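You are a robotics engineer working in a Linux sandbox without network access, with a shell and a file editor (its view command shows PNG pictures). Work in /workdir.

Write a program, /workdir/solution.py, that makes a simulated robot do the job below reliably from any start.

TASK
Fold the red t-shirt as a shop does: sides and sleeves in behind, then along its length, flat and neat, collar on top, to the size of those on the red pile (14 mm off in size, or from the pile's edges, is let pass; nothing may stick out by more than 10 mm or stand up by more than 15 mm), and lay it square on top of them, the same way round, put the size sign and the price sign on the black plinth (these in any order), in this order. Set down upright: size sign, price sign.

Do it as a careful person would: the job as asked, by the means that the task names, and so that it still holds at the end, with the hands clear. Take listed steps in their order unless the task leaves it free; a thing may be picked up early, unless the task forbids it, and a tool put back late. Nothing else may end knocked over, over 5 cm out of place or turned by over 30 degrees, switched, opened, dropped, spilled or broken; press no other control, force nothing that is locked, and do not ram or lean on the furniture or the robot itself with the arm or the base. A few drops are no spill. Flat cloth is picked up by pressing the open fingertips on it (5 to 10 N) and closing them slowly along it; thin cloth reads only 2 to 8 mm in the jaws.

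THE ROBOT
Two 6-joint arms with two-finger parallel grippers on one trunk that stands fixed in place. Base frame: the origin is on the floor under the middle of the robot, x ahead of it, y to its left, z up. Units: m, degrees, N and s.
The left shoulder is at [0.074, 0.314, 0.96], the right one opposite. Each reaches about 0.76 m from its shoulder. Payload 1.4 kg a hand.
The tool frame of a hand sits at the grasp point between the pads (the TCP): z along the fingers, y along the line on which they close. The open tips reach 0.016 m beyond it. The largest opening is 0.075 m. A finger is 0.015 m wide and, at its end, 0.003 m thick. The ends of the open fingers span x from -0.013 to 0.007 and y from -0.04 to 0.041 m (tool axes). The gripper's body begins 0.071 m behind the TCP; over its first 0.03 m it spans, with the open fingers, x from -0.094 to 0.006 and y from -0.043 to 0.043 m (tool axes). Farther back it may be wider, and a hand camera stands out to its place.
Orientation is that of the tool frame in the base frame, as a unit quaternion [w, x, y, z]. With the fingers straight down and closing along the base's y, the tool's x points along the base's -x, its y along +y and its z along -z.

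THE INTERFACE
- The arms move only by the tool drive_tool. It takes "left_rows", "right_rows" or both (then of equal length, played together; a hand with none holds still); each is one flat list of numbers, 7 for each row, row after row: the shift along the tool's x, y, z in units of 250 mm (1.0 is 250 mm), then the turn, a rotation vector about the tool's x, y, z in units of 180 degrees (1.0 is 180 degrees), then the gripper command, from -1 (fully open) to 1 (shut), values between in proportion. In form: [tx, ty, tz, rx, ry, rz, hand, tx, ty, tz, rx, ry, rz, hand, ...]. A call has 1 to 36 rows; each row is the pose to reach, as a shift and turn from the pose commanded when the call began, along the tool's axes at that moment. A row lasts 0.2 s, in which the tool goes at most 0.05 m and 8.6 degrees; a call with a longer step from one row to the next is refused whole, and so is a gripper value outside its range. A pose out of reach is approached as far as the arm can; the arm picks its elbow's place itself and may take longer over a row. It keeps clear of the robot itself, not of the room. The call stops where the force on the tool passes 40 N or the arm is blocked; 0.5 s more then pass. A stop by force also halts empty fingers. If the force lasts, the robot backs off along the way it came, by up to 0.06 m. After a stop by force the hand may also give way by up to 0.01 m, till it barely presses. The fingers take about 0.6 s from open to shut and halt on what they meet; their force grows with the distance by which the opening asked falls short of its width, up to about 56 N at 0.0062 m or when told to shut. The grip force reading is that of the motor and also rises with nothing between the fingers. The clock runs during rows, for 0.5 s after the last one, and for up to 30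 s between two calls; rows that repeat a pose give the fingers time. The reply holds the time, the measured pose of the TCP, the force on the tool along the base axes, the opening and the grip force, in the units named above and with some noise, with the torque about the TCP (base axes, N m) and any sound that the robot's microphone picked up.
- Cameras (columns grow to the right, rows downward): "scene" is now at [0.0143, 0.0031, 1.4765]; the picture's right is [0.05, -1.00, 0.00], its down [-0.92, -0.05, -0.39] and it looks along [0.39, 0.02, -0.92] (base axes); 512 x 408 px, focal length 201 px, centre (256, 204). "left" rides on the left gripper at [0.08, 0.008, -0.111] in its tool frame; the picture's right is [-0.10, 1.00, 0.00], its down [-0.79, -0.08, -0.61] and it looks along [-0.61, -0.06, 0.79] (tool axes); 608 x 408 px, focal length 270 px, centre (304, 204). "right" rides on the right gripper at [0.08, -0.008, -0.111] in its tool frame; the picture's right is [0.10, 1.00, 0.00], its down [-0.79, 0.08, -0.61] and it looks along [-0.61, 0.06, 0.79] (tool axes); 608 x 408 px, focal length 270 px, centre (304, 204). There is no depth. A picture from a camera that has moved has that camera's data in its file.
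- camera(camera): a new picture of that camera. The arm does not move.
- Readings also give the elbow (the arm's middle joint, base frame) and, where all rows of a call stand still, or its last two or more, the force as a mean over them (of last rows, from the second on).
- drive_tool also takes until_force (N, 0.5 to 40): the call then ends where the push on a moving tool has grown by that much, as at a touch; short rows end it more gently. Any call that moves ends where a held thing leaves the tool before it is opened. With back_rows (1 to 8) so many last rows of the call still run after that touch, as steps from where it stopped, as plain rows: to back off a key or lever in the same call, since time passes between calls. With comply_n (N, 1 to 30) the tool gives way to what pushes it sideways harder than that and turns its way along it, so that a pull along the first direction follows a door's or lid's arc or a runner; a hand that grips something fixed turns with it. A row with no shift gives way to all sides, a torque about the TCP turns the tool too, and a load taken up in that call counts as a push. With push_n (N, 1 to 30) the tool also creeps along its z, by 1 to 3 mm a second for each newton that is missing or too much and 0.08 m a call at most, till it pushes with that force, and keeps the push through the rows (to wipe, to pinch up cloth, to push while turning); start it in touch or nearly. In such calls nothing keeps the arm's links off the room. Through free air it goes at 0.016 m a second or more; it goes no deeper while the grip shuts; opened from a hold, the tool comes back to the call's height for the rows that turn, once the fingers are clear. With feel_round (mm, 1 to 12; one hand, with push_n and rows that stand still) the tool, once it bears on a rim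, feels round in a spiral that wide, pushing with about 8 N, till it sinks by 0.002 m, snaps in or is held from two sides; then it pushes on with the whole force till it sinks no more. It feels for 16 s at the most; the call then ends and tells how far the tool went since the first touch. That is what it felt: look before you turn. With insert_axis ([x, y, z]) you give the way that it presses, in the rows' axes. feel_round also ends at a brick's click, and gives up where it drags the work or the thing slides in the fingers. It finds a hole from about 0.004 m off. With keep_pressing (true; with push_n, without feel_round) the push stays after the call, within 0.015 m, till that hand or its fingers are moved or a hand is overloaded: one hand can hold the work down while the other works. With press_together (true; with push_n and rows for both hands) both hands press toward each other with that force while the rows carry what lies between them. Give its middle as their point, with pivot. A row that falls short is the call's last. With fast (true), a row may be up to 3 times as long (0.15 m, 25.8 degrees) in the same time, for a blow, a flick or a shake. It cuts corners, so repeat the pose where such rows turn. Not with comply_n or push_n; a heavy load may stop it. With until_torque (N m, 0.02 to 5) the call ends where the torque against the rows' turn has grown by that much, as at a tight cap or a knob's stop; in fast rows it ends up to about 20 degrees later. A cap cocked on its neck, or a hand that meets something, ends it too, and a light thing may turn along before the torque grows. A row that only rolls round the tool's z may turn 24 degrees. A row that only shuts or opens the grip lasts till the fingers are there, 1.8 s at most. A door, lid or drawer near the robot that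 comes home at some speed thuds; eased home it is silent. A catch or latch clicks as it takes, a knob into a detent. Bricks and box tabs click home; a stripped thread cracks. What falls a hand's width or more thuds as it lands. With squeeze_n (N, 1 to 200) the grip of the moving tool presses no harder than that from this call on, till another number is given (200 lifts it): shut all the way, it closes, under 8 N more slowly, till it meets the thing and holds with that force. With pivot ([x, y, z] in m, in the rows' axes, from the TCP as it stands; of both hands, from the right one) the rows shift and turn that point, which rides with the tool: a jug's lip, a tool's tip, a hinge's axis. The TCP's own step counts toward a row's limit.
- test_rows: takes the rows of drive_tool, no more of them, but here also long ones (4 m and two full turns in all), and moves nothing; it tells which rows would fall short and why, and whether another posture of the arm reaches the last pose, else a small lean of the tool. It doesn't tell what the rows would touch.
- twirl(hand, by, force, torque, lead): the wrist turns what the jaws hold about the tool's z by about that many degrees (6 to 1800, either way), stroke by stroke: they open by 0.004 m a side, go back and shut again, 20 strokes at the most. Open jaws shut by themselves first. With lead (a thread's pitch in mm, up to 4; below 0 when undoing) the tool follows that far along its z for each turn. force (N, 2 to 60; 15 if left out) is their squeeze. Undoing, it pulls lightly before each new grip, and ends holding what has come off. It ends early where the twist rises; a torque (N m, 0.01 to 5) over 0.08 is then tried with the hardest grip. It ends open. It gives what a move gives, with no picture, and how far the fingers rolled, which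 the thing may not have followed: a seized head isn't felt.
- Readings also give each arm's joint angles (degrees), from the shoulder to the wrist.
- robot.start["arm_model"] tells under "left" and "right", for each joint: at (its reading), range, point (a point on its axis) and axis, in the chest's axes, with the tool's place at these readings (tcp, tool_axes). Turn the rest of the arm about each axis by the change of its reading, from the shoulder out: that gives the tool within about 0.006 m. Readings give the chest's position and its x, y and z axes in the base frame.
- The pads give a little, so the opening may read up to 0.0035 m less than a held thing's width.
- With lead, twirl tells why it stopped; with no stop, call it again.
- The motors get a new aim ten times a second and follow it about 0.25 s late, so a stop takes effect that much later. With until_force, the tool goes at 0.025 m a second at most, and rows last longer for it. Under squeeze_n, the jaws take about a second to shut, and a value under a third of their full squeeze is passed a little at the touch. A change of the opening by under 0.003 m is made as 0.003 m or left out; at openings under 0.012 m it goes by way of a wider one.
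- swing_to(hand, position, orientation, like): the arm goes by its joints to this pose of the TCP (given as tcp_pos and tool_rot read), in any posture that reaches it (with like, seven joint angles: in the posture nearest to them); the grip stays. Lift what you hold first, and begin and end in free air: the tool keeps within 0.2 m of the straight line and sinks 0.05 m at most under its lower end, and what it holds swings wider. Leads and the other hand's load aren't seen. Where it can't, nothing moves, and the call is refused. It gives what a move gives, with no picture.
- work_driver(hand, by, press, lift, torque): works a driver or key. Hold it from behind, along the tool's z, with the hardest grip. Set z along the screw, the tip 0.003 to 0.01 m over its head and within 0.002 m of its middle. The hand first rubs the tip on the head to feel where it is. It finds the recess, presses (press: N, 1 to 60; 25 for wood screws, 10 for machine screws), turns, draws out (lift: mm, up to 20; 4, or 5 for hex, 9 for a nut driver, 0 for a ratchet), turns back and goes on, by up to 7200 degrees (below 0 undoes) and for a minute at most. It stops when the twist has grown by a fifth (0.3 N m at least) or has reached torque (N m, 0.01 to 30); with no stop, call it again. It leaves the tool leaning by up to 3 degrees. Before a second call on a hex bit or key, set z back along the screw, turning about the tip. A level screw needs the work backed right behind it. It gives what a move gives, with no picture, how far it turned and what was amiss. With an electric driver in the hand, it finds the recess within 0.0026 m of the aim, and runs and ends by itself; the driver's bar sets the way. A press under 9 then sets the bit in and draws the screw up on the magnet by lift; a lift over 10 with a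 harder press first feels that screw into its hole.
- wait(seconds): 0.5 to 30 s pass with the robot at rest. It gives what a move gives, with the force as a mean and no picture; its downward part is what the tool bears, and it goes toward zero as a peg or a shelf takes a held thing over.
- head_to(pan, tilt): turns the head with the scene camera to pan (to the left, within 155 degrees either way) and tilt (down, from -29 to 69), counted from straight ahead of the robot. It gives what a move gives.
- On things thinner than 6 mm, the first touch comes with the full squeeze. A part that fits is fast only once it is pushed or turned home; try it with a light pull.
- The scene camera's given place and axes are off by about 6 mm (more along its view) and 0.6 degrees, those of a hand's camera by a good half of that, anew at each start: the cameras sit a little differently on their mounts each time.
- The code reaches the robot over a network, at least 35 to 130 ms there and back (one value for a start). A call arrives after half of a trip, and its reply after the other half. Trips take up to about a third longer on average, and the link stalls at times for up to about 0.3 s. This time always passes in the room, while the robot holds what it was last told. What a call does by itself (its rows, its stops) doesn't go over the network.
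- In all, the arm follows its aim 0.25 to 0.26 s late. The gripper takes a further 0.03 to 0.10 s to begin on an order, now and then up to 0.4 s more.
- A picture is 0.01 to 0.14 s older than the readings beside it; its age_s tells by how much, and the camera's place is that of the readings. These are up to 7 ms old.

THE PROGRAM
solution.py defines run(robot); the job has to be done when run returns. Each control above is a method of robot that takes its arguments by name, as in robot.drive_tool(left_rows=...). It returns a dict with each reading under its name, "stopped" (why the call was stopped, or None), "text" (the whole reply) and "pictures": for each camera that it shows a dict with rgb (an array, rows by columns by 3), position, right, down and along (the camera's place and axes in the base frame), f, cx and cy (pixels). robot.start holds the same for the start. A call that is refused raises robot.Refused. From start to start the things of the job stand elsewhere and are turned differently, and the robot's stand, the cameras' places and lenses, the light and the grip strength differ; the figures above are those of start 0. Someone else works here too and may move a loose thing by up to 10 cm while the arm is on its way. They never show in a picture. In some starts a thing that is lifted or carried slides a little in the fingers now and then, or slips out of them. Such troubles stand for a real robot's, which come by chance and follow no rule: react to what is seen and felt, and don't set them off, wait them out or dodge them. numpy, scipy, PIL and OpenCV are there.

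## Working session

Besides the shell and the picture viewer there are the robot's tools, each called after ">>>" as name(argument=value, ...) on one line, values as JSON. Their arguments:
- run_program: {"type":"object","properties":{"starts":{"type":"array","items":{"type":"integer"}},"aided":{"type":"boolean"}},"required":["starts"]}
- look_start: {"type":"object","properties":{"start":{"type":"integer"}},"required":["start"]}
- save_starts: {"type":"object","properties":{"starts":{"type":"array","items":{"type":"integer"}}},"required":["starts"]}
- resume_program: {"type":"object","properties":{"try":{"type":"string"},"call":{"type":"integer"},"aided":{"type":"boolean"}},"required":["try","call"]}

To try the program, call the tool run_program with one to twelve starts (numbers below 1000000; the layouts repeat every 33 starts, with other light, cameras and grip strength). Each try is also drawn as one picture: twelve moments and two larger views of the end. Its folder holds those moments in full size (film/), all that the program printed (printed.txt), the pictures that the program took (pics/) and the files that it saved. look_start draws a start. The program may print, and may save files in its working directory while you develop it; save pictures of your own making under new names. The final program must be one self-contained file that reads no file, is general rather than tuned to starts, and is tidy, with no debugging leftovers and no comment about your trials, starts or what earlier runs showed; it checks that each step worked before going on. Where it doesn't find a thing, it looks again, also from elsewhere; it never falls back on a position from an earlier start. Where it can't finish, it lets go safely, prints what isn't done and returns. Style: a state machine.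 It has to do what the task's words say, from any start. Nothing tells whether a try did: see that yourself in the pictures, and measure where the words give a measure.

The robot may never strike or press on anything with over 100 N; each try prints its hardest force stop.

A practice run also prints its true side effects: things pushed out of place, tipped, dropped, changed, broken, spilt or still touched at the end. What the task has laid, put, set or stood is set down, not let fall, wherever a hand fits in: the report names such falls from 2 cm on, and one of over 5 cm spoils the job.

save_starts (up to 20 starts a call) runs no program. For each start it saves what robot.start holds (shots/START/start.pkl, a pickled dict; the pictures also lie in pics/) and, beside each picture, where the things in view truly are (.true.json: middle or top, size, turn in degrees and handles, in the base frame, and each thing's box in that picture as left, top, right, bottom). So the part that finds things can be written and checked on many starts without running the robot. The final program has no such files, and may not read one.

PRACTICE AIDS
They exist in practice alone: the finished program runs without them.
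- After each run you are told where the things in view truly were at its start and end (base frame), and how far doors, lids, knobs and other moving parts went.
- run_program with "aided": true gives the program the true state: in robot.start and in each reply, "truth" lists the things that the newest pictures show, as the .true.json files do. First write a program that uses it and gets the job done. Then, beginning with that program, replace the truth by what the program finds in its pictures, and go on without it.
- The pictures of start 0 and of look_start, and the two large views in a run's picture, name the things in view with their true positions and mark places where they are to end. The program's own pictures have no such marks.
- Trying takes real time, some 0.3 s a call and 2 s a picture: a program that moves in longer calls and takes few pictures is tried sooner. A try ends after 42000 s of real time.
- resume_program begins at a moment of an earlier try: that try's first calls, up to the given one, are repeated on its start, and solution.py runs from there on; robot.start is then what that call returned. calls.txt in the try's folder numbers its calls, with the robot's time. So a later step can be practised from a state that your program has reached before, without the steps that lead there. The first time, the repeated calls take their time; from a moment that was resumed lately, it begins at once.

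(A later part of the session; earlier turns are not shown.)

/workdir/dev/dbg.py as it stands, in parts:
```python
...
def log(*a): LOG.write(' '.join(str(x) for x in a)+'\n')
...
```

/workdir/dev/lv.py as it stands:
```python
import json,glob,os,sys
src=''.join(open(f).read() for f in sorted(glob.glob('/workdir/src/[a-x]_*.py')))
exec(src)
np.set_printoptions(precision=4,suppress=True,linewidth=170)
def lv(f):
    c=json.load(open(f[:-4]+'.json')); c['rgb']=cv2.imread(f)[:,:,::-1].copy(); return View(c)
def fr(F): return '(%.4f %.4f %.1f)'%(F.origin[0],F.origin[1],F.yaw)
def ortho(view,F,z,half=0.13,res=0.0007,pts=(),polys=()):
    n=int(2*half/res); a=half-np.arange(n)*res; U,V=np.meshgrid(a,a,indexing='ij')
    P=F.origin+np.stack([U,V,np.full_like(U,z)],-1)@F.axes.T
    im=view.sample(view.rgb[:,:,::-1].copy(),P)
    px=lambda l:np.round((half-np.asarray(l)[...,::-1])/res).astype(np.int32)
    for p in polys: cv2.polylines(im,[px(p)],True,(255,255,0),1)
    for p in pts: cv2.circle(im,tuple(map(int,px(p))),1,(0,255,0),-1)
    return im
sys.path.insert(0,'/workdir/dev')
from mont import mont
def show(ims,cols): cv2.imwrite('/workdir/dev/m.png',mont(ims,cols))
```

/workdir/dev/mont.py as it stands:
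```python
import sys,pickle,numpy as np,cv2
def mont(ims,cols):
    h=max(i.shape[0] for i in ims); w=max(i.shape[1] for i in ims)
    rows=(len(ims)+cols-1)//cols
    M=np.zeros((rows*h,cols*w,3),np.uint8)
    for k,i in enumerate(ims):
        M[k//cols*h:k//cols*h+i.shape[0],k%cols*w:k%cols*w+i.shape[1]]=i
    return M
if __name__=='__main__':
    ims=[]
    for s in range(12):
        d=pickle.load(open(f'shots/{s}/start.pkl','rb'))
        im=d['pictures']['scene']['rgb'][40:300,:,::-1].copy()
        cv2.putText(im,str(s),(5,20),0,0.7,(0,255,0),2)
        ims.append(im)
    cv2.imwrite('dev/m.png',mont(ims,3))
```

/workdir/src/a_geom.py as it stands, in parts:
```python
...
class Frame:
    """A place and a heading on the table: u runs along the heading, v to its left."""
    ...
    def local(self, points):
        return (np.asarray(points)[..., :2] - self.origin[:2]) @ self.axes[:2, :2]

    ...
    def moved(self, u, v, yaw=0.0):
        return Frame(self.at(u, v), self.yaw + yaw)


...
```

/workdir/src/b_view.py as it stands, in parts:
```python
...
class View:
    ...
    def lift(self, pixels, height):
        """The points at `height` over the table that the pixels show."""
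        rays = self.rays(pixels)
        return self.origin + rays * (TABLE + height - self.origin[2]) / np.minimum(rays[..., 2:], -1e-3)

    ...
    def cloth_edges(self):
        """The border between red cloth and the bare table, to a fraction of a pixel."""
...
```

View /workdir/dev/m.png

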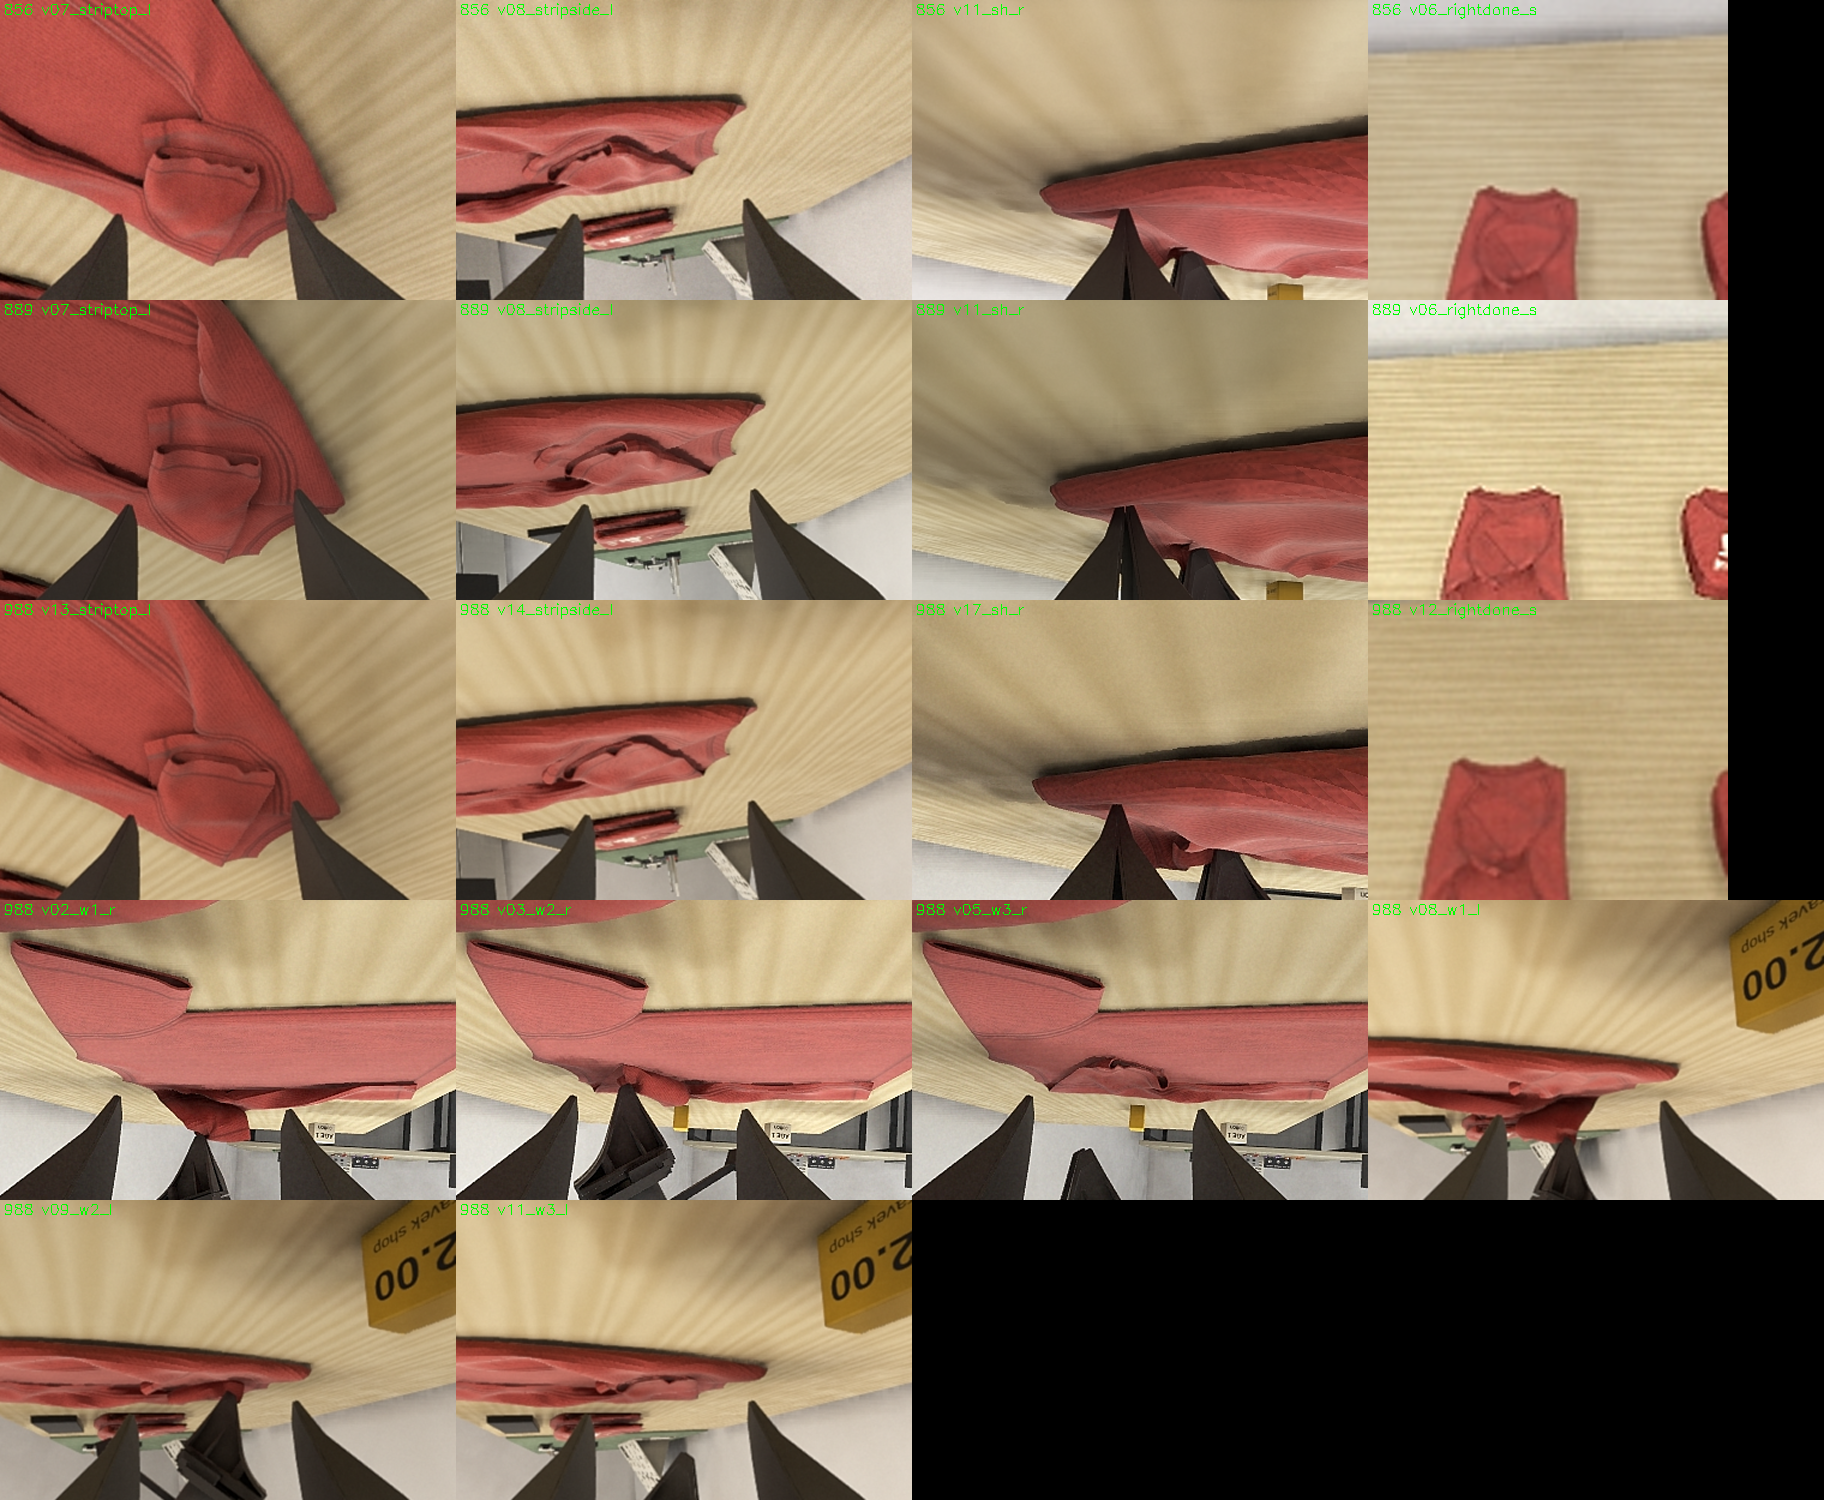

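```bash
cd /workdir; for s in 856 889 988; do grep -B4 '^SH' runs/032_start$s/log.txt | cut -c1-120; done; sed -n '/^SH/,$p' runs/031_start724/log.txt | cut -c1-170 | head -40
cat > /tmp/a.py <<'EOF'
exec(open('dev/lv.py').read())
import glob,re
ims=[]
for r in ('031_start724','032_start856','032_start889','032_start988'):
    L=open(f'runs/{r}/log.txt').read(); m=re.findall(r'^strip \((\S+) (\S+) (\S+)\)',L,re.M)[-1]; F=Frame((float(m[0]),float(m[1])),float(m[2]))
    f=re.search(r'^SH.*\n  pic (\S+)',L,re.M)[1]; v=lv(f'runs/{r}/{f}.png'); G=F.moved(0.18,0)
    ims.append(ortho(v,G,0.005,0.2,0.0009,G.local(v.lift(v.cloth_edges(),0.005))))
show(ims,4)
EOF
python3 /tmp/a.py
```

```text
  #96 t=184.8 l n=27 tip=[194.  590.5 233.7] d=[1. 0. 0.] z=[ 0.03  0.11 -0.99] F=[2.4, 4.9, 2.6] w=75.1 gf=0.0 wall=732
  pic v09_look_s
   truth [0.44, 0.02, 0.747] top 0.769 [[0.278, -0.014, 0.749], [0.271, 0.047, 0.752], [0.492, -0.017, 0.753], [0.517, 0
strip (0.2703 0.0169 1.8) 196 0.9109359
SH {'vg': 0.06, 'top': 0.075, 'zend': 0.03, 'sweep': 0.027, 'spread': 0.004, 'm': 0.176, 'depth': 0.008, 'speed': 0.12, 
  #96 t=182.8 l n=27 tip=[196.5 591.4 232.7] d=[ 1.  1. -0.] z=[ 0.04  0.11 -0.99] F=[-0.8, -2.0, -2.0] w=74.9 gf=0.1 wa
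  pic v09_look_s
   truth [0.442, 0.023, 0.747] top 0.77 [[0.279, -0.006, 0.75], [0.283, 0.044, 0.757], [0.487, -0.017, 0.75], [0.514, 0.
strip (0.2724 0.0185 1.2) 159 0.91048765
SH {'vg': 0.06, 'top': 0.075, 'zend': 0.03, 'sweep': 0.027, 'spread': 0.004, 'm': 0.176, 'depth': 0.008, 'speed': 0.12, 
  #112 t=219.4 l n=27 tip=[194.4 590.1 233.3] d=[ 1.  0. -0.] z=[ 0.04  0.11 -0.99] F=[-1.4, -4.7, -2.5] w=75.0 gf=0.0 w
  pic v15_look_s
   truth [0.443, 0.019, 0.746] top 0.764 [[0.277, -0.019, 0.749], [0.274, 0.043, 0.752], [0.496, -0.03, 0.752], [0.526, 
strip (0.2719 0.0116 3.3) 187 0.9049853
SH {'vg': 0.06, 'top': 0.075, 'zend': 0.03, 'sweep': 0.027, 'spread': 0.004, 'm': 0.176, 'depth': 0.008, 'speed': 0.12, 
SH {'vg': 0.06, 'top': 0.075, 'zend': 0.03, 'sweep': 0.027, 'spread': 0.004, 'm': 0.1725, 'depth': 0.008, 'speed': 0.12, 'opening': 0.034, 'h1': 95, 'inset': 0.002, 'shor
  pic v15_look_s
   truth [0.436, 0.02, 0.747] top 0.77 [[0.27, -0.011, 0.749], [0.277, 0.042, 0.756], [0.472, -0.002, 0.745], [0.474, 0.049, 0.757]] [0.602, 0.02, 0.742]
left [0.3519 0.06  ] 77.97353034431151
right [0.3381 0.06  ] 76.51531357883427
  #104 t=196.4 l n=23 tip=[608.   72.   50.6] d=[ 0. -0.  1.] z=[ 0.37 -0.4  -0.84] F=[3.6, -1.1, -0.7] w=34.5 gf=0.0 wall=528   
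  #105 t=201.9 r n=24 tip=[593.8 -35.6  50.2] d=[-1. -2.  0.] z=[ 0.37  0.42 -0.83] F=[0.2, 0.2, 2.5] w=33.9 gf=0.1 wall=531   
  #106 t=203.2 l n=3 tip=[607.   73.1   9. ] d=[-1.  1.  1.] z=[ 0.37 -0.4  -0.84] F=[4.9, -2.3, 0.6] w=34.5 gf=0.1 wall=535   
  #106 t=203.2 r n=3 tip=[593.3 -34.6   9. ] d=[-1. -1.  1.] z=[ 0.37  0.42 -0.83] F=[-6.1, -2.9, 1.7] w=33.9 gf=0.1 wall=535   
  #107 t=204.4 l n=3 tip=[612.1  68.1   1.4] d=[ 4. -4.  9.] z=[ 0.38 -0.42 -0.82] F=[-0.7, 0.8, 8.7] w=34.5 gf=0.0 wall=551   
  #107 t=204.4 r n=3 tip=[598.3 -30.5   1.2] d=[3. 3. 9.] z=[ 0.39  0.43 -0.81] F=[3.0, 0.6, 7.3] w=33.9 gf=0.3 wall=551   
  #108 t=206.7 l n=6 tip=[609.2  58.6   2. ] d=[14. -2.  9.] z=[ 0.41 -0.42 -0.81] F=[5.2, 3.0, 6.1] w=2.3 gf=38.0 wall=583   
  #108 t=206.7 r n=6 tip=[593.5 -21.3   1.8] d=[11.  1.  9.] z=[ 0.41  0.43 -0.8 ] F=[5.7, -2.0, 3.8] w=2.6 gf=53.9 wall=583   
  pic v16_sh_r
 g {'left': array([0.3395, 0.039 ]), 'right': array([ 0.3232, -0.0407])} {'left': 33, 'right': 34}
  #110 t=209.6 l n=10 tip=[512.8  64.9  73.7] d=[ 3.  3. -1.] z=[ 0.27 -0.46 -0.84] F=[11.7, -0.3, -3.7] w=2.0 gf=36.9 wall=620   
  #110 t=209.6 r n=10 tip=[500.7 -26.8  74.5] d=[-3. -1. -1.] z=[ 0.23  0.5  -0.84] F=[3.6, 1.4, -0.5] w=2.6 gf=54.1 wall=620   
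  pic v17_at6_l
  #112 t=212.0 l n=8 tip=[392.   67.4  73.3] d=[ 5.  6. -2.] z=[ 0.12 -0.5  -0.86] F=[10.0, 2.0, -4.0] w=2.0 gf=36.6 wall=655   
  #112 t=212.0 r n=8 tip=[386.2 -27.7  74.7] d=[-7. -1. -0.] z=[ 0.06  0.54 -0.84] F=[1.8, -0.6, 0.6] w=2.6 gf=53.9 wall=655   
  pic v18_at10_l
  #114 t=214.4 l n=8 tip=[288.9  60.8  31. ] d=[2. 1. 1.] z=[-0.04 -0.52 -0.85] F=[0.8, 1.5, 0.7] w=2.0 gf=37.1 wall=684   
  #114 t=214.4 r n=8 tip=[304.  -28.9  29.6] d=[-0. -1. -0.] z=[-0.05  0.52 -0.85] F=[0.2, -1.5, 3.7] w=2.6 gf=54.0 wall=684   
  pic v19_at16_l
  pic v20_end_s
   truth [0.354, 0.02, 0.754] top 0.787 [[0.285, -0.01, 0.75], [0.289, 0.047, 0.753], [0.365, -0.001, 0.751], [0.356, 0.036, 0.745]] [0.297, 0.019, 0.773]
  #117 t=215.5 l n=1 tip=[287.8  60.1  27.3] d=[ 1. -0.  1.] z=[-0.05 -0.53 -0.85] F=[1.5, -0.6, 0.4] w=29.9 gf=0.0 wall=698   
  #117 t=215.5 r n=1 tip=[304.6 -30.8  26.6] d=[ 0. -3. -1.] z=[-0.04  0.52 -0.85] F=[1.1, 0.7, 0.6] w=29.6 gf=0.1 wall=698   
  #118 t=216.5 l n=2 tip=[269.4  59.7  25.7] d=[-0. -0.  0.] z=[-0.05 -0.54 -0.84] F=[4.4, -1.2, -3.0] w=29.9 gf=0.0 wall=707   
  #118 t=216.5 r n=2 tip=[287.  -30.6  26.3] d=[ 0. -3. -1.] z=[-0.05  0.52 -0.85] F=[2.6, 1.0, -2.5] w=29.6 gf=0.0 wall=707   
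  #119 t=217.6 l n=2 tip=[251.3  60.4  26.8] d=[-1.  0. -0.] z=[-0.05 -0.53 -0.85] F=[2.5, -0.9, -1.3] w=29.9 gf=0.1 wall=717   
  #119 t=217.6 r n=2 tip=[269.2 -30.1  26.8] d=[ 0. -2. -2.] z=[-0.05  0.53 -0.85] F=[5.3, 2.8, -3.1] w=29.6 gf=0.0 wall=717   
  #120 t=218.8 l n=3 tip=[250.8  60.5  88. ] d=[-1.  0. -2.] z=[-0.05 -0.52 -0.85] F=[-2.1, -0.1, -1.4] w=29.9 gf=0.1 wall=724   
  #120 t=218.8 r n=3 tip=[269.2 -31.9  88.4] d=[ 0. -4. -3.] z=[-0.05  0.52 -0.85] F=[-0.3, -1.1, -3.3] w=29.6 gf=0.6 wall=724   
  #121 t=225.5 l n=29 tip=[195.7 591.2 232.3] d=[ 1.  0. -1.] z=[ 0.04  0.11 -0.99] F=[0.1, -2.9, -1.3] w=29.9 gf=0.0 wall=730   
  #122 t=232.1 r n=29 tip=[ 193.9 -580.3  233.8] d=[-0. -1. -0.] z=[ 0.05 -0.05 -1.  ] F=[-1.9, 3.8, -2.7] w=29.6 gf=0.1 wall=734   
  #123 t=239.2 l n=32 tip=[361.2  37.1 120.8] d=[-0. -1.  0.] z=[ 0.09  0.15 -0.99] F=[-2.6, 3.7, 0.2] w=74.5 gf=0.2 wall=738   
  pic v21_finaltop_l
MEAS final (0.3500 0.0177 180.4) -11 -5 197 175 80.9
  #125 t=242.3 l n=11 tip=[349.9 147.  109.9] d=[-0. -1. -0.] z=[-0.   -0.64 -0.77] F=[0.7, -0.6, 2.2] w=74.5 gf=0.0 wall=740   
```

View /workdir/dev/m.png

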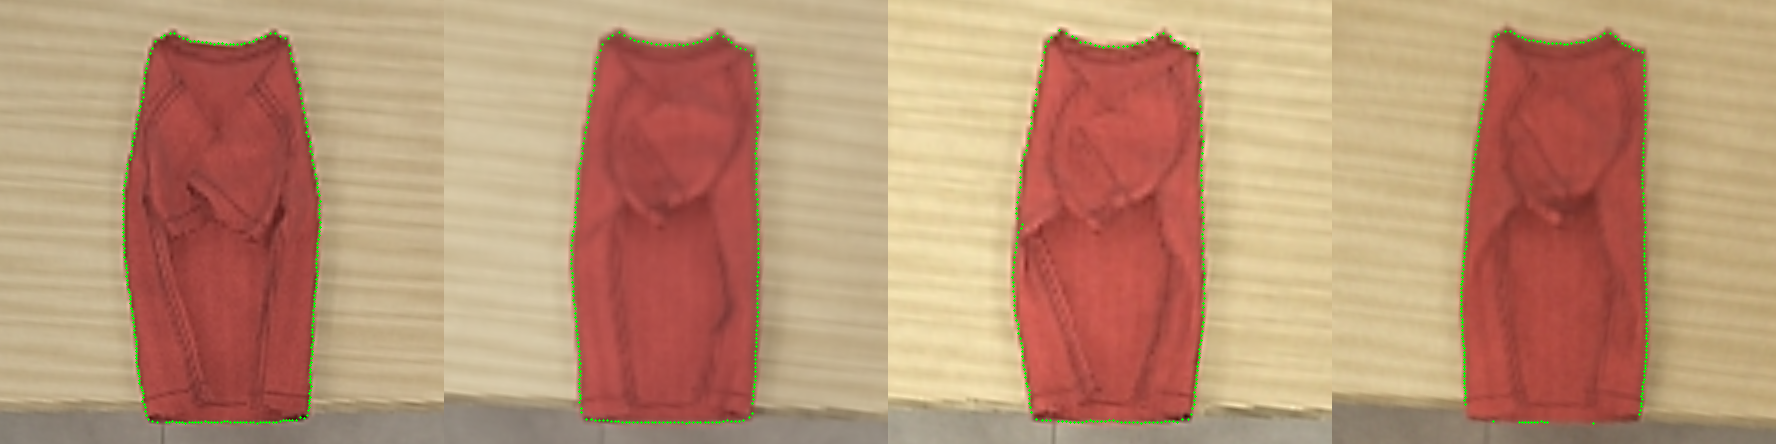

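```bash
cd /workdir && ls && ls src dev && wc -l src/*.py dev/h1[1-9].py dev/dbg.py
```

```text
__pycache__
dev
pics
runs
shots
solution.py
src
start0
dev:
b.sh
cal.py
cal2.py
cal3.py
cal4.py
counter
dbg.py
e1.py
e10.py
e11.py
e12.py
e13.py
e14.py
e15.py
e16.py
e17.py
e18.py
e19.py
e2.py
e3.py
e4.py
e5.py
e6.py
e7.py
e8.py
e9.py
fake.py
g.sh
h11.py
h12.py
h14.py
h15.py
h16.py
h17.py
h18.py
h19.py
h9.py
handerr.py
kin.py
l2.py
lib0.py
list.py
lv.py
m.png
m2.png
mont.py
o.sh
ortho.py
p.sh
piles.py
prep.pkl
t1.py
t2.py
t3.py
tips.py
tmpl.py
v.py
views.pkl

src:
a_geom.py
b_view.py
b_view2.py
c_cal.py
d_arms.py
e_fold.py
  157 src/a_geom.py
  165 src/b_view.py
   85 src/b_view2.py
  133 src/c_cal.py
  142 src/d_arms.py
  108 src/e_fold.py
   13 dev/h11.py
   20 dev/h12.py
   28 dev/h14.py
   37 dev/h15.py
   44 dev/h16.py
   34 dev/h17.py
  126 dev/h18.py
   53 dev/h19.py
   97 dev/dbg.py
 1242 total
```

```bash
cd /workdir && cat src/a_geom.py src/b_view.py src/b_view2.py
```

```text
import cv2
import numpy as np
from scipy import ndimage, optimize, spatial, stats
from scipy.spatial.transform import Rotation

# ---------------------------------------------------------------- geometry

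HANDS = ("left", "right")
SIGN = {"left": 1, "right": -1}
UP = np.array([0.0, 0.0, 1.0])
TABLE = 0.74  # height of the table top in the calibrated frame
TIP = np.array([0.003, 0.0, 0.016])  # middle of the fingertips, tool frame
FULL_OPEN = 0.075
UPPER_ARM, FOREARM, WRIST, HAND, FINGER_OFFSET = 0.264, 0.2522, 0.074, 0.1663, 0.044
ELBOW_OFFSET = 13.76


class Failed(Exception):
    """A step did not work."""


def vec(*values):
    return np.array(values, float)


def unit(v):
    return v / np.linalg.norm(v)


def wrap(angle, period=360):
    return (angle + period / 2) % period - period / 2


def bearing(v):
    return np.degrees(np.arctan2(v[1], v[0]))


def turn(axis, degrees):
    return Rotation.from_euler(axis, degrees, degrees=True).as_matrix()


def exp_turn(rotvec):
    return Rotation.from_rotvec(rotvec).as_matrix()


def log_turn(matrix):
    return Rotation.from_matrix(matrix).as_rotvec()


def attitude(yaw, tilt=0.0, side=0.0):
    """Fingers down and closing across the heading `yaw`, leaning ahead by `tilt` and to the left by `side`."""
    return turn("z", yaw) @ turn("y", -tilt) @ turn("x", side) @ np.diag([-1.0, 1.0, -1.0])


class Frame:
    """A place and a heading on the table: u runs along the heading, v to its left."""

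    def __init__(self, origin, yaw):
        self.origin = vec(origin[0], origin[1], TABLE)
        self.yaw = yaw
        self.axes = turn("z", yaw)

    def at(self, u, v, z=0.0):
        return self.origin + self.axes @ vec(u, v, z)

    def local(self, points):
        return (np.asarray(points)[..., :2] - self.origin[:2]) @ self.axes[:2, :2]

    def world(self, points):
        return np.asarray(points) @ self.axes[:2, :2].T + self.origin[:2]

    def moved(self, u, v, yaw=0.0):
        return Frame(self.at(u, v), self.yaw + yaw)


def arm_base(hand):
    return vec(0.06, 0.3 * SIGN[hand], 0.9602)


class Posture:
    """The arm's elbow-up posture for a pose of the TCP."""

    def __init__(self, hand, pos, rot):
        self.pos, self.rot, self.base = pos, rot, arm_base(hand)
        fingers = rot[:, 2]
        self.cuff = pos - HAND * fingers - FINGER_OFFSET * rot[:, 0]
        swing = bearing(self.cuff - self.base)
        out, self.across, _ = turn("z", swing).T
        pitch = np.arctan2(fingers[2], fingers @ out)
        link = out * np.cos(pitch) + UP * np.sin(pitch)
        self.wrist = self.cuff - WRIST * link
        self.shoulder = self.base + 0.02 * out
        ahead, above = (self.wrist - self.shoulder) @ out, self.wrist[2] - self.shoulder[2]
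        span = np.hypot(ahead, above)
        bend = np.arccos(np.clip((span**2 - UPPER_ARM**2 - FOREARM**2) / (2 * UPPER_ARM * FOREARM), -1, 1))
        rise = np.arctan2(above, ahead) + np.arctan2(FOREARM * np.sin(bend), UPPER_ARM + FOREARM * np.cos(bend))
        self.elbow = self.shoulder + UPPER_ARM * (out * np.cos(rise) + UP * np.sin(rise))
        self.pivot = np.cross(self.across, link)
        roll = np.arctan2(rot[:, 0] @ np.cross(fingers, self.pivot), rot[:, 0] @ self.pivot)
        sway = np.arcsin(np.clip(fingers @ self.across, -1, 1))
        lean, fold = 90 - np.degrees(rise), np.degrees(bend) + ELBOW_OFFSET
        self.joints = vec(swing, lean, fold, 90 - lean - fold - np.degrees(pitch), np.degrees(sway), np.degrees(roll))
        self.slack = UPPER_ARM + FOREARM - span

    def reachable(self, slack=0.012):
        return self.slack >= slack and bool(np.all(np.abs(self.joints) <= (140, 112, 168, 84, 75, 113)))

    def error_model(self):
        """How the true pose (shift, turn) follows from joint offsets, sag under gravity and a shift of the base."""
        axes = np.array([UP, self.across, self.across, self.across, -self.pivot, self.rot[:, 2]])
        points = np.array([self.base, self.shoulder, self.elbow, self.wrist, self.cuff, self.cuff])
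        jacobian = np.vstack([np.cross(axes, self.pos - points).T, axes.T])
        centres = [(self.shoulder + self.elbow) / 2, (self.elbow + self.wrist) / 2, (self.wrist + self.cuff) / 2,
                   self.cuff + 0.06 * self.rot[:, 2]]
        masses = (1.3, 1.0, 0.45, 1.1)
        load = [sum(m * axes[j] @ np.cross(c - points[j], -9.8 * UP) for c, m in zip(centres[j - 1:], masses[j - 1:]))
                for j in range(1, 5)]
        return np.hstack([jacobian, jacobian[:, 1:5] * load / (10, 5, 1, 0.3), np.eye(6)[:, :3]])


def forward(hand, joints):
    """The pose of the TCP for the joint angles of a Posture."""
    swing, lean, fold, pitch, sway, roll = joints
    rot = turn("z", swing)
    pos = arm_base(hand) + 0.02 * rot[:, 0]
    for angle, length in ((lean, UPPER_ARM), (fold - ELBOW_OFFSET, FOREARM), (pitch + ELBOW_OFFSET, WRIST)):
        rot = rot @ turn("y", angle)
        pos = pos + length * rot[:, 2]
    rot = rot @ turn("x", -sway) @ turn("z", roll)
    return pos + rot @ vec(FINGER_OFFSET, 0, HAND), rot


def reachable(hand, tip, rot, slack=0.012):
    return Posture(hand, tip - rot @ TIP, rot).reachable(slack)


def lean_to_reach(hand, tip, rot, axis=None, most=50, slack=0.014):
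    """`rot` leaned as little as needed to reach `tip`: about `axis`, or else straight away from the shoulder."""
    away = np.cross(unit((tip - arm_base(hand)) * (1, 1, 0)), UP)
    axis = away if axis is None else axis * np.sign(axis @ away)
    for angle in np.radians(np.arange(0, most + 0.1, 0.5)):
        leaned = exp_turn(axis * angle) @ rot
        if reachable(hand, tip, leaned, slack):
            return leaned
    raise Failed(f"the {hand} hand can't reach {np.round(tip, 2)}")


def polygon_offsets(points, polygon):
    """Each point's signed offset from the nearest side of a polygon, that side's normal, and the distance."""
    sides = np.roll(polygon, -1, 0) - polygon
    rel = points[:, None] - polygon
    rel = rel - np.clip((rel * sides).sum(-1) / (sides**2).sum(-1), 0, 1)[..., None] * sides
    nearest = np.linalg.norm(rel, axis=-1).argmin(1)
    rel = rel[np.arange(len(points)), nearest]
    normals = (sides[:, ::-1] * (-1, 1) / np.linalg.norm(sides, axis=1, keepdims=True))[nearest]
    return (rel * normals).sum(1), normals, np.linalg.norm(rel, axis=1)


# ---------------------------------------------------------------- pictures

class View:
    """A picture and the pose of its camera."""

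    def __init__(self, picture):
        self.rgb = np.ascontiguousarray(picture["rgb"])
        self.origin = np.array(picture["position"], float)
        axes = np.column_stack([picture["right"], picture["down"], picture["along"]])
        self.axes = Rotation.from_matrix(axes).as_matrix()
        self.focal = picture["f"]
        self.centre = vec(picture["cx"], picture["cy"]) - 0.5

    def corrected(self, mount, error=np.zeros(6), about=np.zeros(3)):
        """The view with its carrier moved by `error` about a point, and the camera moved by `mount` on it."""
        view = object.__new__(View)
        view.__dict__.update(self.__dict__)
        twist = exp_turn(error[3:])
        axes = twist @ self.axes
        view.origin = about + error[:3] + twist @ (self.origin - about) + axes @ mount[:3]
        view.axes = axes @ exp_turn(mount[3:])
        return view

    def project(self, points):
        local = (points - self.origin) @ self.axes
        return self.centre + self.focal * local[..., :2] / np.maximum(local[..., 2:], 1e-6)

    def rays(self, pixels):
        plane = (np.asarray(pixels, float) - self.centre) / self.focal
        return np.concatenate([plane, np.ones_like(plane[..., :1])], -1) @ self.axes.T

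    def lift(self, pixels, height):
        """The points at `height` over the table that the pixels show."""
        rays = self.rays(pixels)
        return self.origin + rays * (TABLE + height - self.origin[2]) / np.minimum(rays[..., 2:], -1e-3)

    def pixels(self):
        return np.moveaxis(np.indices(self.rgb.shape[:2])[::-1], 0, -1)

    def ground(self, height):
        return self.lift(self.pixels(), height)

    def sample(self, image, points):
        pixels = self.project(points).astype(np.float32)
        return cv2.remap(image, pixels[..., 0], pixels[..., 1], cv2.INTER_LINEAR)

    def redness(self):
        rgb = self.rgb.astype(np.float32)
        return (rgb[..., 0] - rgb[..., 1]) / (rgb[..., 0] + rgb[..., 1] + 10)

    def red_mask(self):
        """Red cloth; the yellow sign is told from it by its lack of blue."""
        rgb = cv2.GaussianBlur(self.rgb, (0, 0), 0.7).astype(np.float32)
        red, green, blue = np.moveaxis(rgb, -1, 0)
        return ((red - green) / (red + green + 10) > 0.25) & (green - blue < red - green)

    def cloth_edges(self):
        """The border between red cloth and the bare table, to a fraction of a pixel."""
        redness, mask = self.redness(), self.red_mask()
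        contours = cv2.findContours(mask.astype(np.uint8), cv2.RETR_EXTERNAL, cv2.CHAIN_APPROX_NONE)[0]
        pixels = np.vstack([np.zeros((0, 2), int)] + [c[:, 0] for c in contours if len(c) > 60])
        smooth = cv2.GaussianBlur(redness, (0, 0), 1.2)
        inward = np.column_stack([cv2.Sobel(smooth, cv2.CV_32F, *d)[pixels[:, 1], pixels[:, 0]]
                                  for d in ((1, 0), (0, 1))])
        inward /= np.linalg.norm(inward, axis=1, keepdims=True) + 1e-9
        line = (pixels[:, None] + np.arange(-5, 5.1, 0.25)[:, None] * inward[:, None]).T[::-1]
        profile = ndimage.map_coordinates(redness, line, order=1, cval=np.nan)
        bright = ndimage.map_coordinates(self.rgb[..., 0].astype(np.float32), line, order=1)
        low, high = profile[:6].mean(0), profile[-6:].mean(0)
        shift = 5.125 - 0.25 * np.clip((profile - low) / (high - low + 1e-6), 0, 1).sum(0)
        good = (high - low > 0.2) & (np.abs(shift) < 2.5) & (bright[:6].mean(0) > 0.8 * bright[-6:].mean(0))
        return (pixels + shift[:, None] * inward)[good]


def table_grid(step, height, xs=(0.1, 0.9), ys=(-0.8, 0.8)):
    x, y = np.meshgrid(np.arange(*xs, step), np.arange(*ys, step), indexing="ij")
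    return np.stack([x, y, np.full_like(x, TABLE + height)], -1)


# Half the outline of the open t-shirt, from the middle of the hem to the middle of the collar.
HALF_SHIRT = np.array([(0, 134.6), (205.6, 133.8), (191, 170), (265, 214), (275, 200), (296.3, 162), (318.3, 114.5),
                       (344.4, 54.5), (354.5, 45.7), (345.8, 29.5), (342, 16)]) / 1000
SHIRT = np.vstack([HALF_SHIRT, [(0.341, 0)], HALF_SHIRT[::-1] * (1, -1)])
CLOTH = 0.002  # height of the flat shirt's edge


def off_cuffs(local):
    return (np.abs(local[:, 1]) < 0.165) | (local[:, 0] > 0.264)


def fit_outline(points, frame, polygon, keep=None, scales=(0.01, 0.005, 0.002, 0.002)):
    """Moves `frame` till its polygon lies on the points; also gives how many of them lie on it."""
    for scale in np.repeat(scales, 3):
        local = frame.local(points)
        offset, normal, distance = polygon_offsets(local, polygon)
        weight = (distance < 5 * scale) / (1 + (offset / scale) ** 2) * (keep(local) if keep else 1)
        rows = np.column_stack([normal, normal[:, 1] * local[:, 0] - normal[:, 0] * local[:, 1]])
        step = np.linalg.solve(rows.T @ (rows * weight[:, None]) + np.diag([0.1, 0.1, 0.001]),
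                               rows.T @ (weight * offset))
        frame = frame.moved(step[0], step[1], np.degrees(step[2]))
    return frame, int((distance < 0.004).sum())


def match_outline(view, mask, polygon, height, yaws):
    """Where on the table the polygon covers the mask best, and how well."""
    step = 0.005
    middle = (polygon.min(0) + polygon.max(0)) / 2
    half = int(np.linalg.norm(polygon - middle, axis=1).max() / step) + 6
    grid = table_grid(step, height, xs=(0.0, 1.0))
    seen = view.sample(mask.astype(np.float32), grid)
    best = (0.0, None)
    for yaw in yaws:
        inside = np.zeros((2 * half + 1,) * 2, np.uint8)
        corners = Frame((0, 0), yaw).world(polygon - middle) / step + half
        cv2.fillPoly(inside, [np.round(corners[:, ::-1]).astype(np.int32)], 1)
        kernel = 2.0 * inside - cv2.dilate(inside, np.ones((7, 7)))
        score = cv2.filter2D(seen, -1, kernel.astype(np.float32) / inside.sum(), borderType=cv2.BORDER_CONSTANT)
        if score.max() > best[0]:
            best = (score.max(), Frame(grid[np.unravel_index(score.argmax(), score.shape)], yaw).moved(*-middle))
    return best


def find_open_shirt(view):
    """The frame of the open shirt: origin in the middle of the hem, heading to the collar."""
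    score, frame = match_outline(view, view.red_mask(), SHIRT, CLOTH, range(-45, 46, 3))
    if score < 0.75:
        raise Failed("no open red t-shirt in view")
    return fit_outline(view.lift(view.cloth_edges(), CLOTH), frame, SHIRT, off_cuffs)[0]


# A shop-folded shirt: its size, and its outline around its middle.
WIDTH, LENGTH = 0.163, 0.178
HALF_FOLDED = np.array([(-85, 55), (-76, 68), (-30, 76), (40, 77), (62, 74), (73, 57), (83, 41), (75, 22)]) / 1000
FOLDED = np.vstack([HALF_FOLDED, HALF_FOLDED[::-1] * (1, -1)])
PILE_TOP = 0.04


def red_blobs(view):
    """Masks of the red things on the table that are about as large as a folded shirt."""
    labels, count = ndimage.label(ndimage.binary_fill_holes(view.red_mask()))
    seen = view.sample(labels.astype(np.float32), table_grid(0.005, 0.02))
    return [labels == k for k in range(1, count + 1) if 0.6 < (seen == k).sum() * 0.005**2 / (WIDTH * LENGTH) < 1.7]


def block_edges(view, frame, polygon, top):
    """The border of a rounded block; on the sides that face the camera it is the foot, on the others the top."""
    pixels = view.cloth_edges()
    local = frame.local(view.lift(pixels, top / 2))
    _, normals, distance = polygon_offsets(local, polygon)
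    facing = ((frame.local(view.origin) - local) * normals).sum(1) > 0
    return view.lift(pixels, np.where(facing, 0.008, top - 0.008)[:, None])[distance < 0.03]


def find_block(view, polygon, top, near=None):
    """The frame of a folded shirt or a pile of them: the one nearest to `near`, and heading about as that does."""
    yaws = range(-48, 49, 3) if near is None else near.yaw + np.arange(-42, 43, 3)
    found = [match_outline(view, blob, polygon * 1.05, top / 2, yaws) for blob in red_blobs(view)]
    found = [(score, frame) for score, frame in found if score > 0.75]
    if not found:
        raise Failed("no folded red t-shirt in view")
    frame = max(found, key=lambda f: f[0] if near is None else -np.linalg.norm(f[1].origin - near.origin))[1]
    for _ in range(2):
        frame = fit_outline(block_edges(view, frame, polygon, top), frame, polygon, scales=(0.008, 0.004))[0]
    return frame


SIGN_SIZE = vec(0.052, 0.026, 0.042)
SIGN_NAMES = ("size sign", "price sign")  # the white one and the yellow one
CORNERS = np.array([(-1, 1), (1, 1), (1, -1), (-1, -1)])
PLINTH, PLINTH_TOP = CORNERS * (0.035, 0.092), 0.015


def tints(view):
    """How blue, how warm and how light each pixel is, next to the wood of the table."""
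    rgb = cv2.GaussianBlur(view.rgb.astype(np.float32), (0, 0), 0.6) + 4
    x, y, _ = np.moveaxis(view.ground(0), -1, 0)
    wood = (np.abs(x - 0.55) < 0.22) & (np.abs(y) < 0.55) & ~view.red_mask()
    if wood.sum() < 2000:
        raise Failed("the table is not in view")
    wood &= rgb[..., 1] > 0.6 * np.percentile(rgb[wood, 1], 90)
    return [tint / np.median(tint[wood]) for tint in (rgb[..., 2] / rgb[..., 1], rgb[..., 0] / rgb[..., 1], rgb[..., 1])]


def inside(points, polygon):
    """How deep the points lie within a convex polygon whose corners run clockwise."""
    sides = np.roll(polygon, -1, 0) - polygon
    normals = sides[:, ::-1] * (1, -1) / np.linalg.norm(sides, axis=1, keepdims=True)
    return (points[..., :2] @ normals.T - (polygon * normals).sum(1)).min(-1)


def hull(points):
    return points[spatial.ConvexHull(points).vertices[::-1]]


def find_table(view):
    """The outline of the table top, a little inside its edges."""
    blue, warm, light = tints(view)
    wood = (np.abs(blue - 1) < 0.07) & (np.abs(warm - 1) < 0.05) & (light > 0.5)
    labels, count = ndimage.label(ndimage.binary_opening(wood, np.ones((5, 5))))
    if not count:
        raise Failed("the table is not in view")
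    return hull(view.ground(0)[ndimage.binary_erosion(labels == np.bincount(labels[labels > 0]).argmax()), :2])


def find_plinth(view, table):
    dark = (tints(view)[2] < 0.45) & ~view.red_mask() & (inside(view.ground(0), table) > 0)
    score, frame = match_outline(view, dark, PLINTH, PLINTH_TOP / 2, range(-30, 31, 3))
    if score < 0.6:
        raise Failed("the black plinth is not in view")
    return frame


def find_sign(view, table, name, base=0.0):
    """The frame of a sign that stands upright `base` over the table: origin in its middle, heading along it."""
    blue, _, light = tints(view)
    white = name == SIGN_NAMES[0]
    if white:
        cloth = ndimage.binary_dilation(ndimage.binary_fill_holes(view.red_mask()))
        strength = np.clip((blue - 1.03) / 0.11, 0, 1) * np.clip((light - 0.45) / 0.2, 0, 1) * ~cloth
    else:
        strength = np.clip((0.9 - blue) / 0.3, 0, 1)
    top = view.ground(base + SIGN_SIZE[2])
    labels, _ = ndimage.label(ndimage.binary_opening(strength > 0.6, np.ones((3, 3))) & (inside(top, table) > 0))

    def drawn(pose, pixels):
        frame = Frame(pose[:2], pose[2] * 1000)
        faces = [view.project(np.array([frame.at(*corner, base + z) for corner in CORNERS * SIGN_SIZE[:2] / 2]))
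                 for z in (0, SIGN_SIZE[2])]
        whole, lid = (np.clip(0.5 + inside(pixels, hull(p)) / 2, 0, 1) for p in (np.vstack(faces), faces[1]))
        return 0.4 * whole + 0.6 * lid if white else whole

    best = (0.3, None)
    for label, box in enumerate(ndimage.find_objects(labels), 1):
        blob = top[labels == label, :2]
        if not 0.025 < np.ptp(blob, axis=0).max() < 0.12:
            continue
        margin = (box[0].stop - box[0].start + box[1].stop - box[1].start) // 5 + 2
        window = tuple(slice(max(s.start - margin, 0), s.stop + margin) for s in box)
        pixels, seen = view.pixels()[window], strength[window]
        for yaw in (0, 0.06, 0.12):
            fit = optimize.least_squares(lambda pose: (drawn(pose, pixels) - seen).ravel(), np.r_[blob.mean(0), yaw],
                                         x_scale=0.01, max_nfev=20)
            misfit = 2 * fit.cost / (drawn(fit.x, pixels) ** 2).sum().clip(1)
            if misfit < best[0]:
                best = (misfit, Frame(fit.x[:2], wrap(fit.x[2] * 1000, 180)))
    if best[1] is None:
        raise Failed(f"the {name} is not in view, or not upright")
    best[1].misfit = best[0]
    return best[1]
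```

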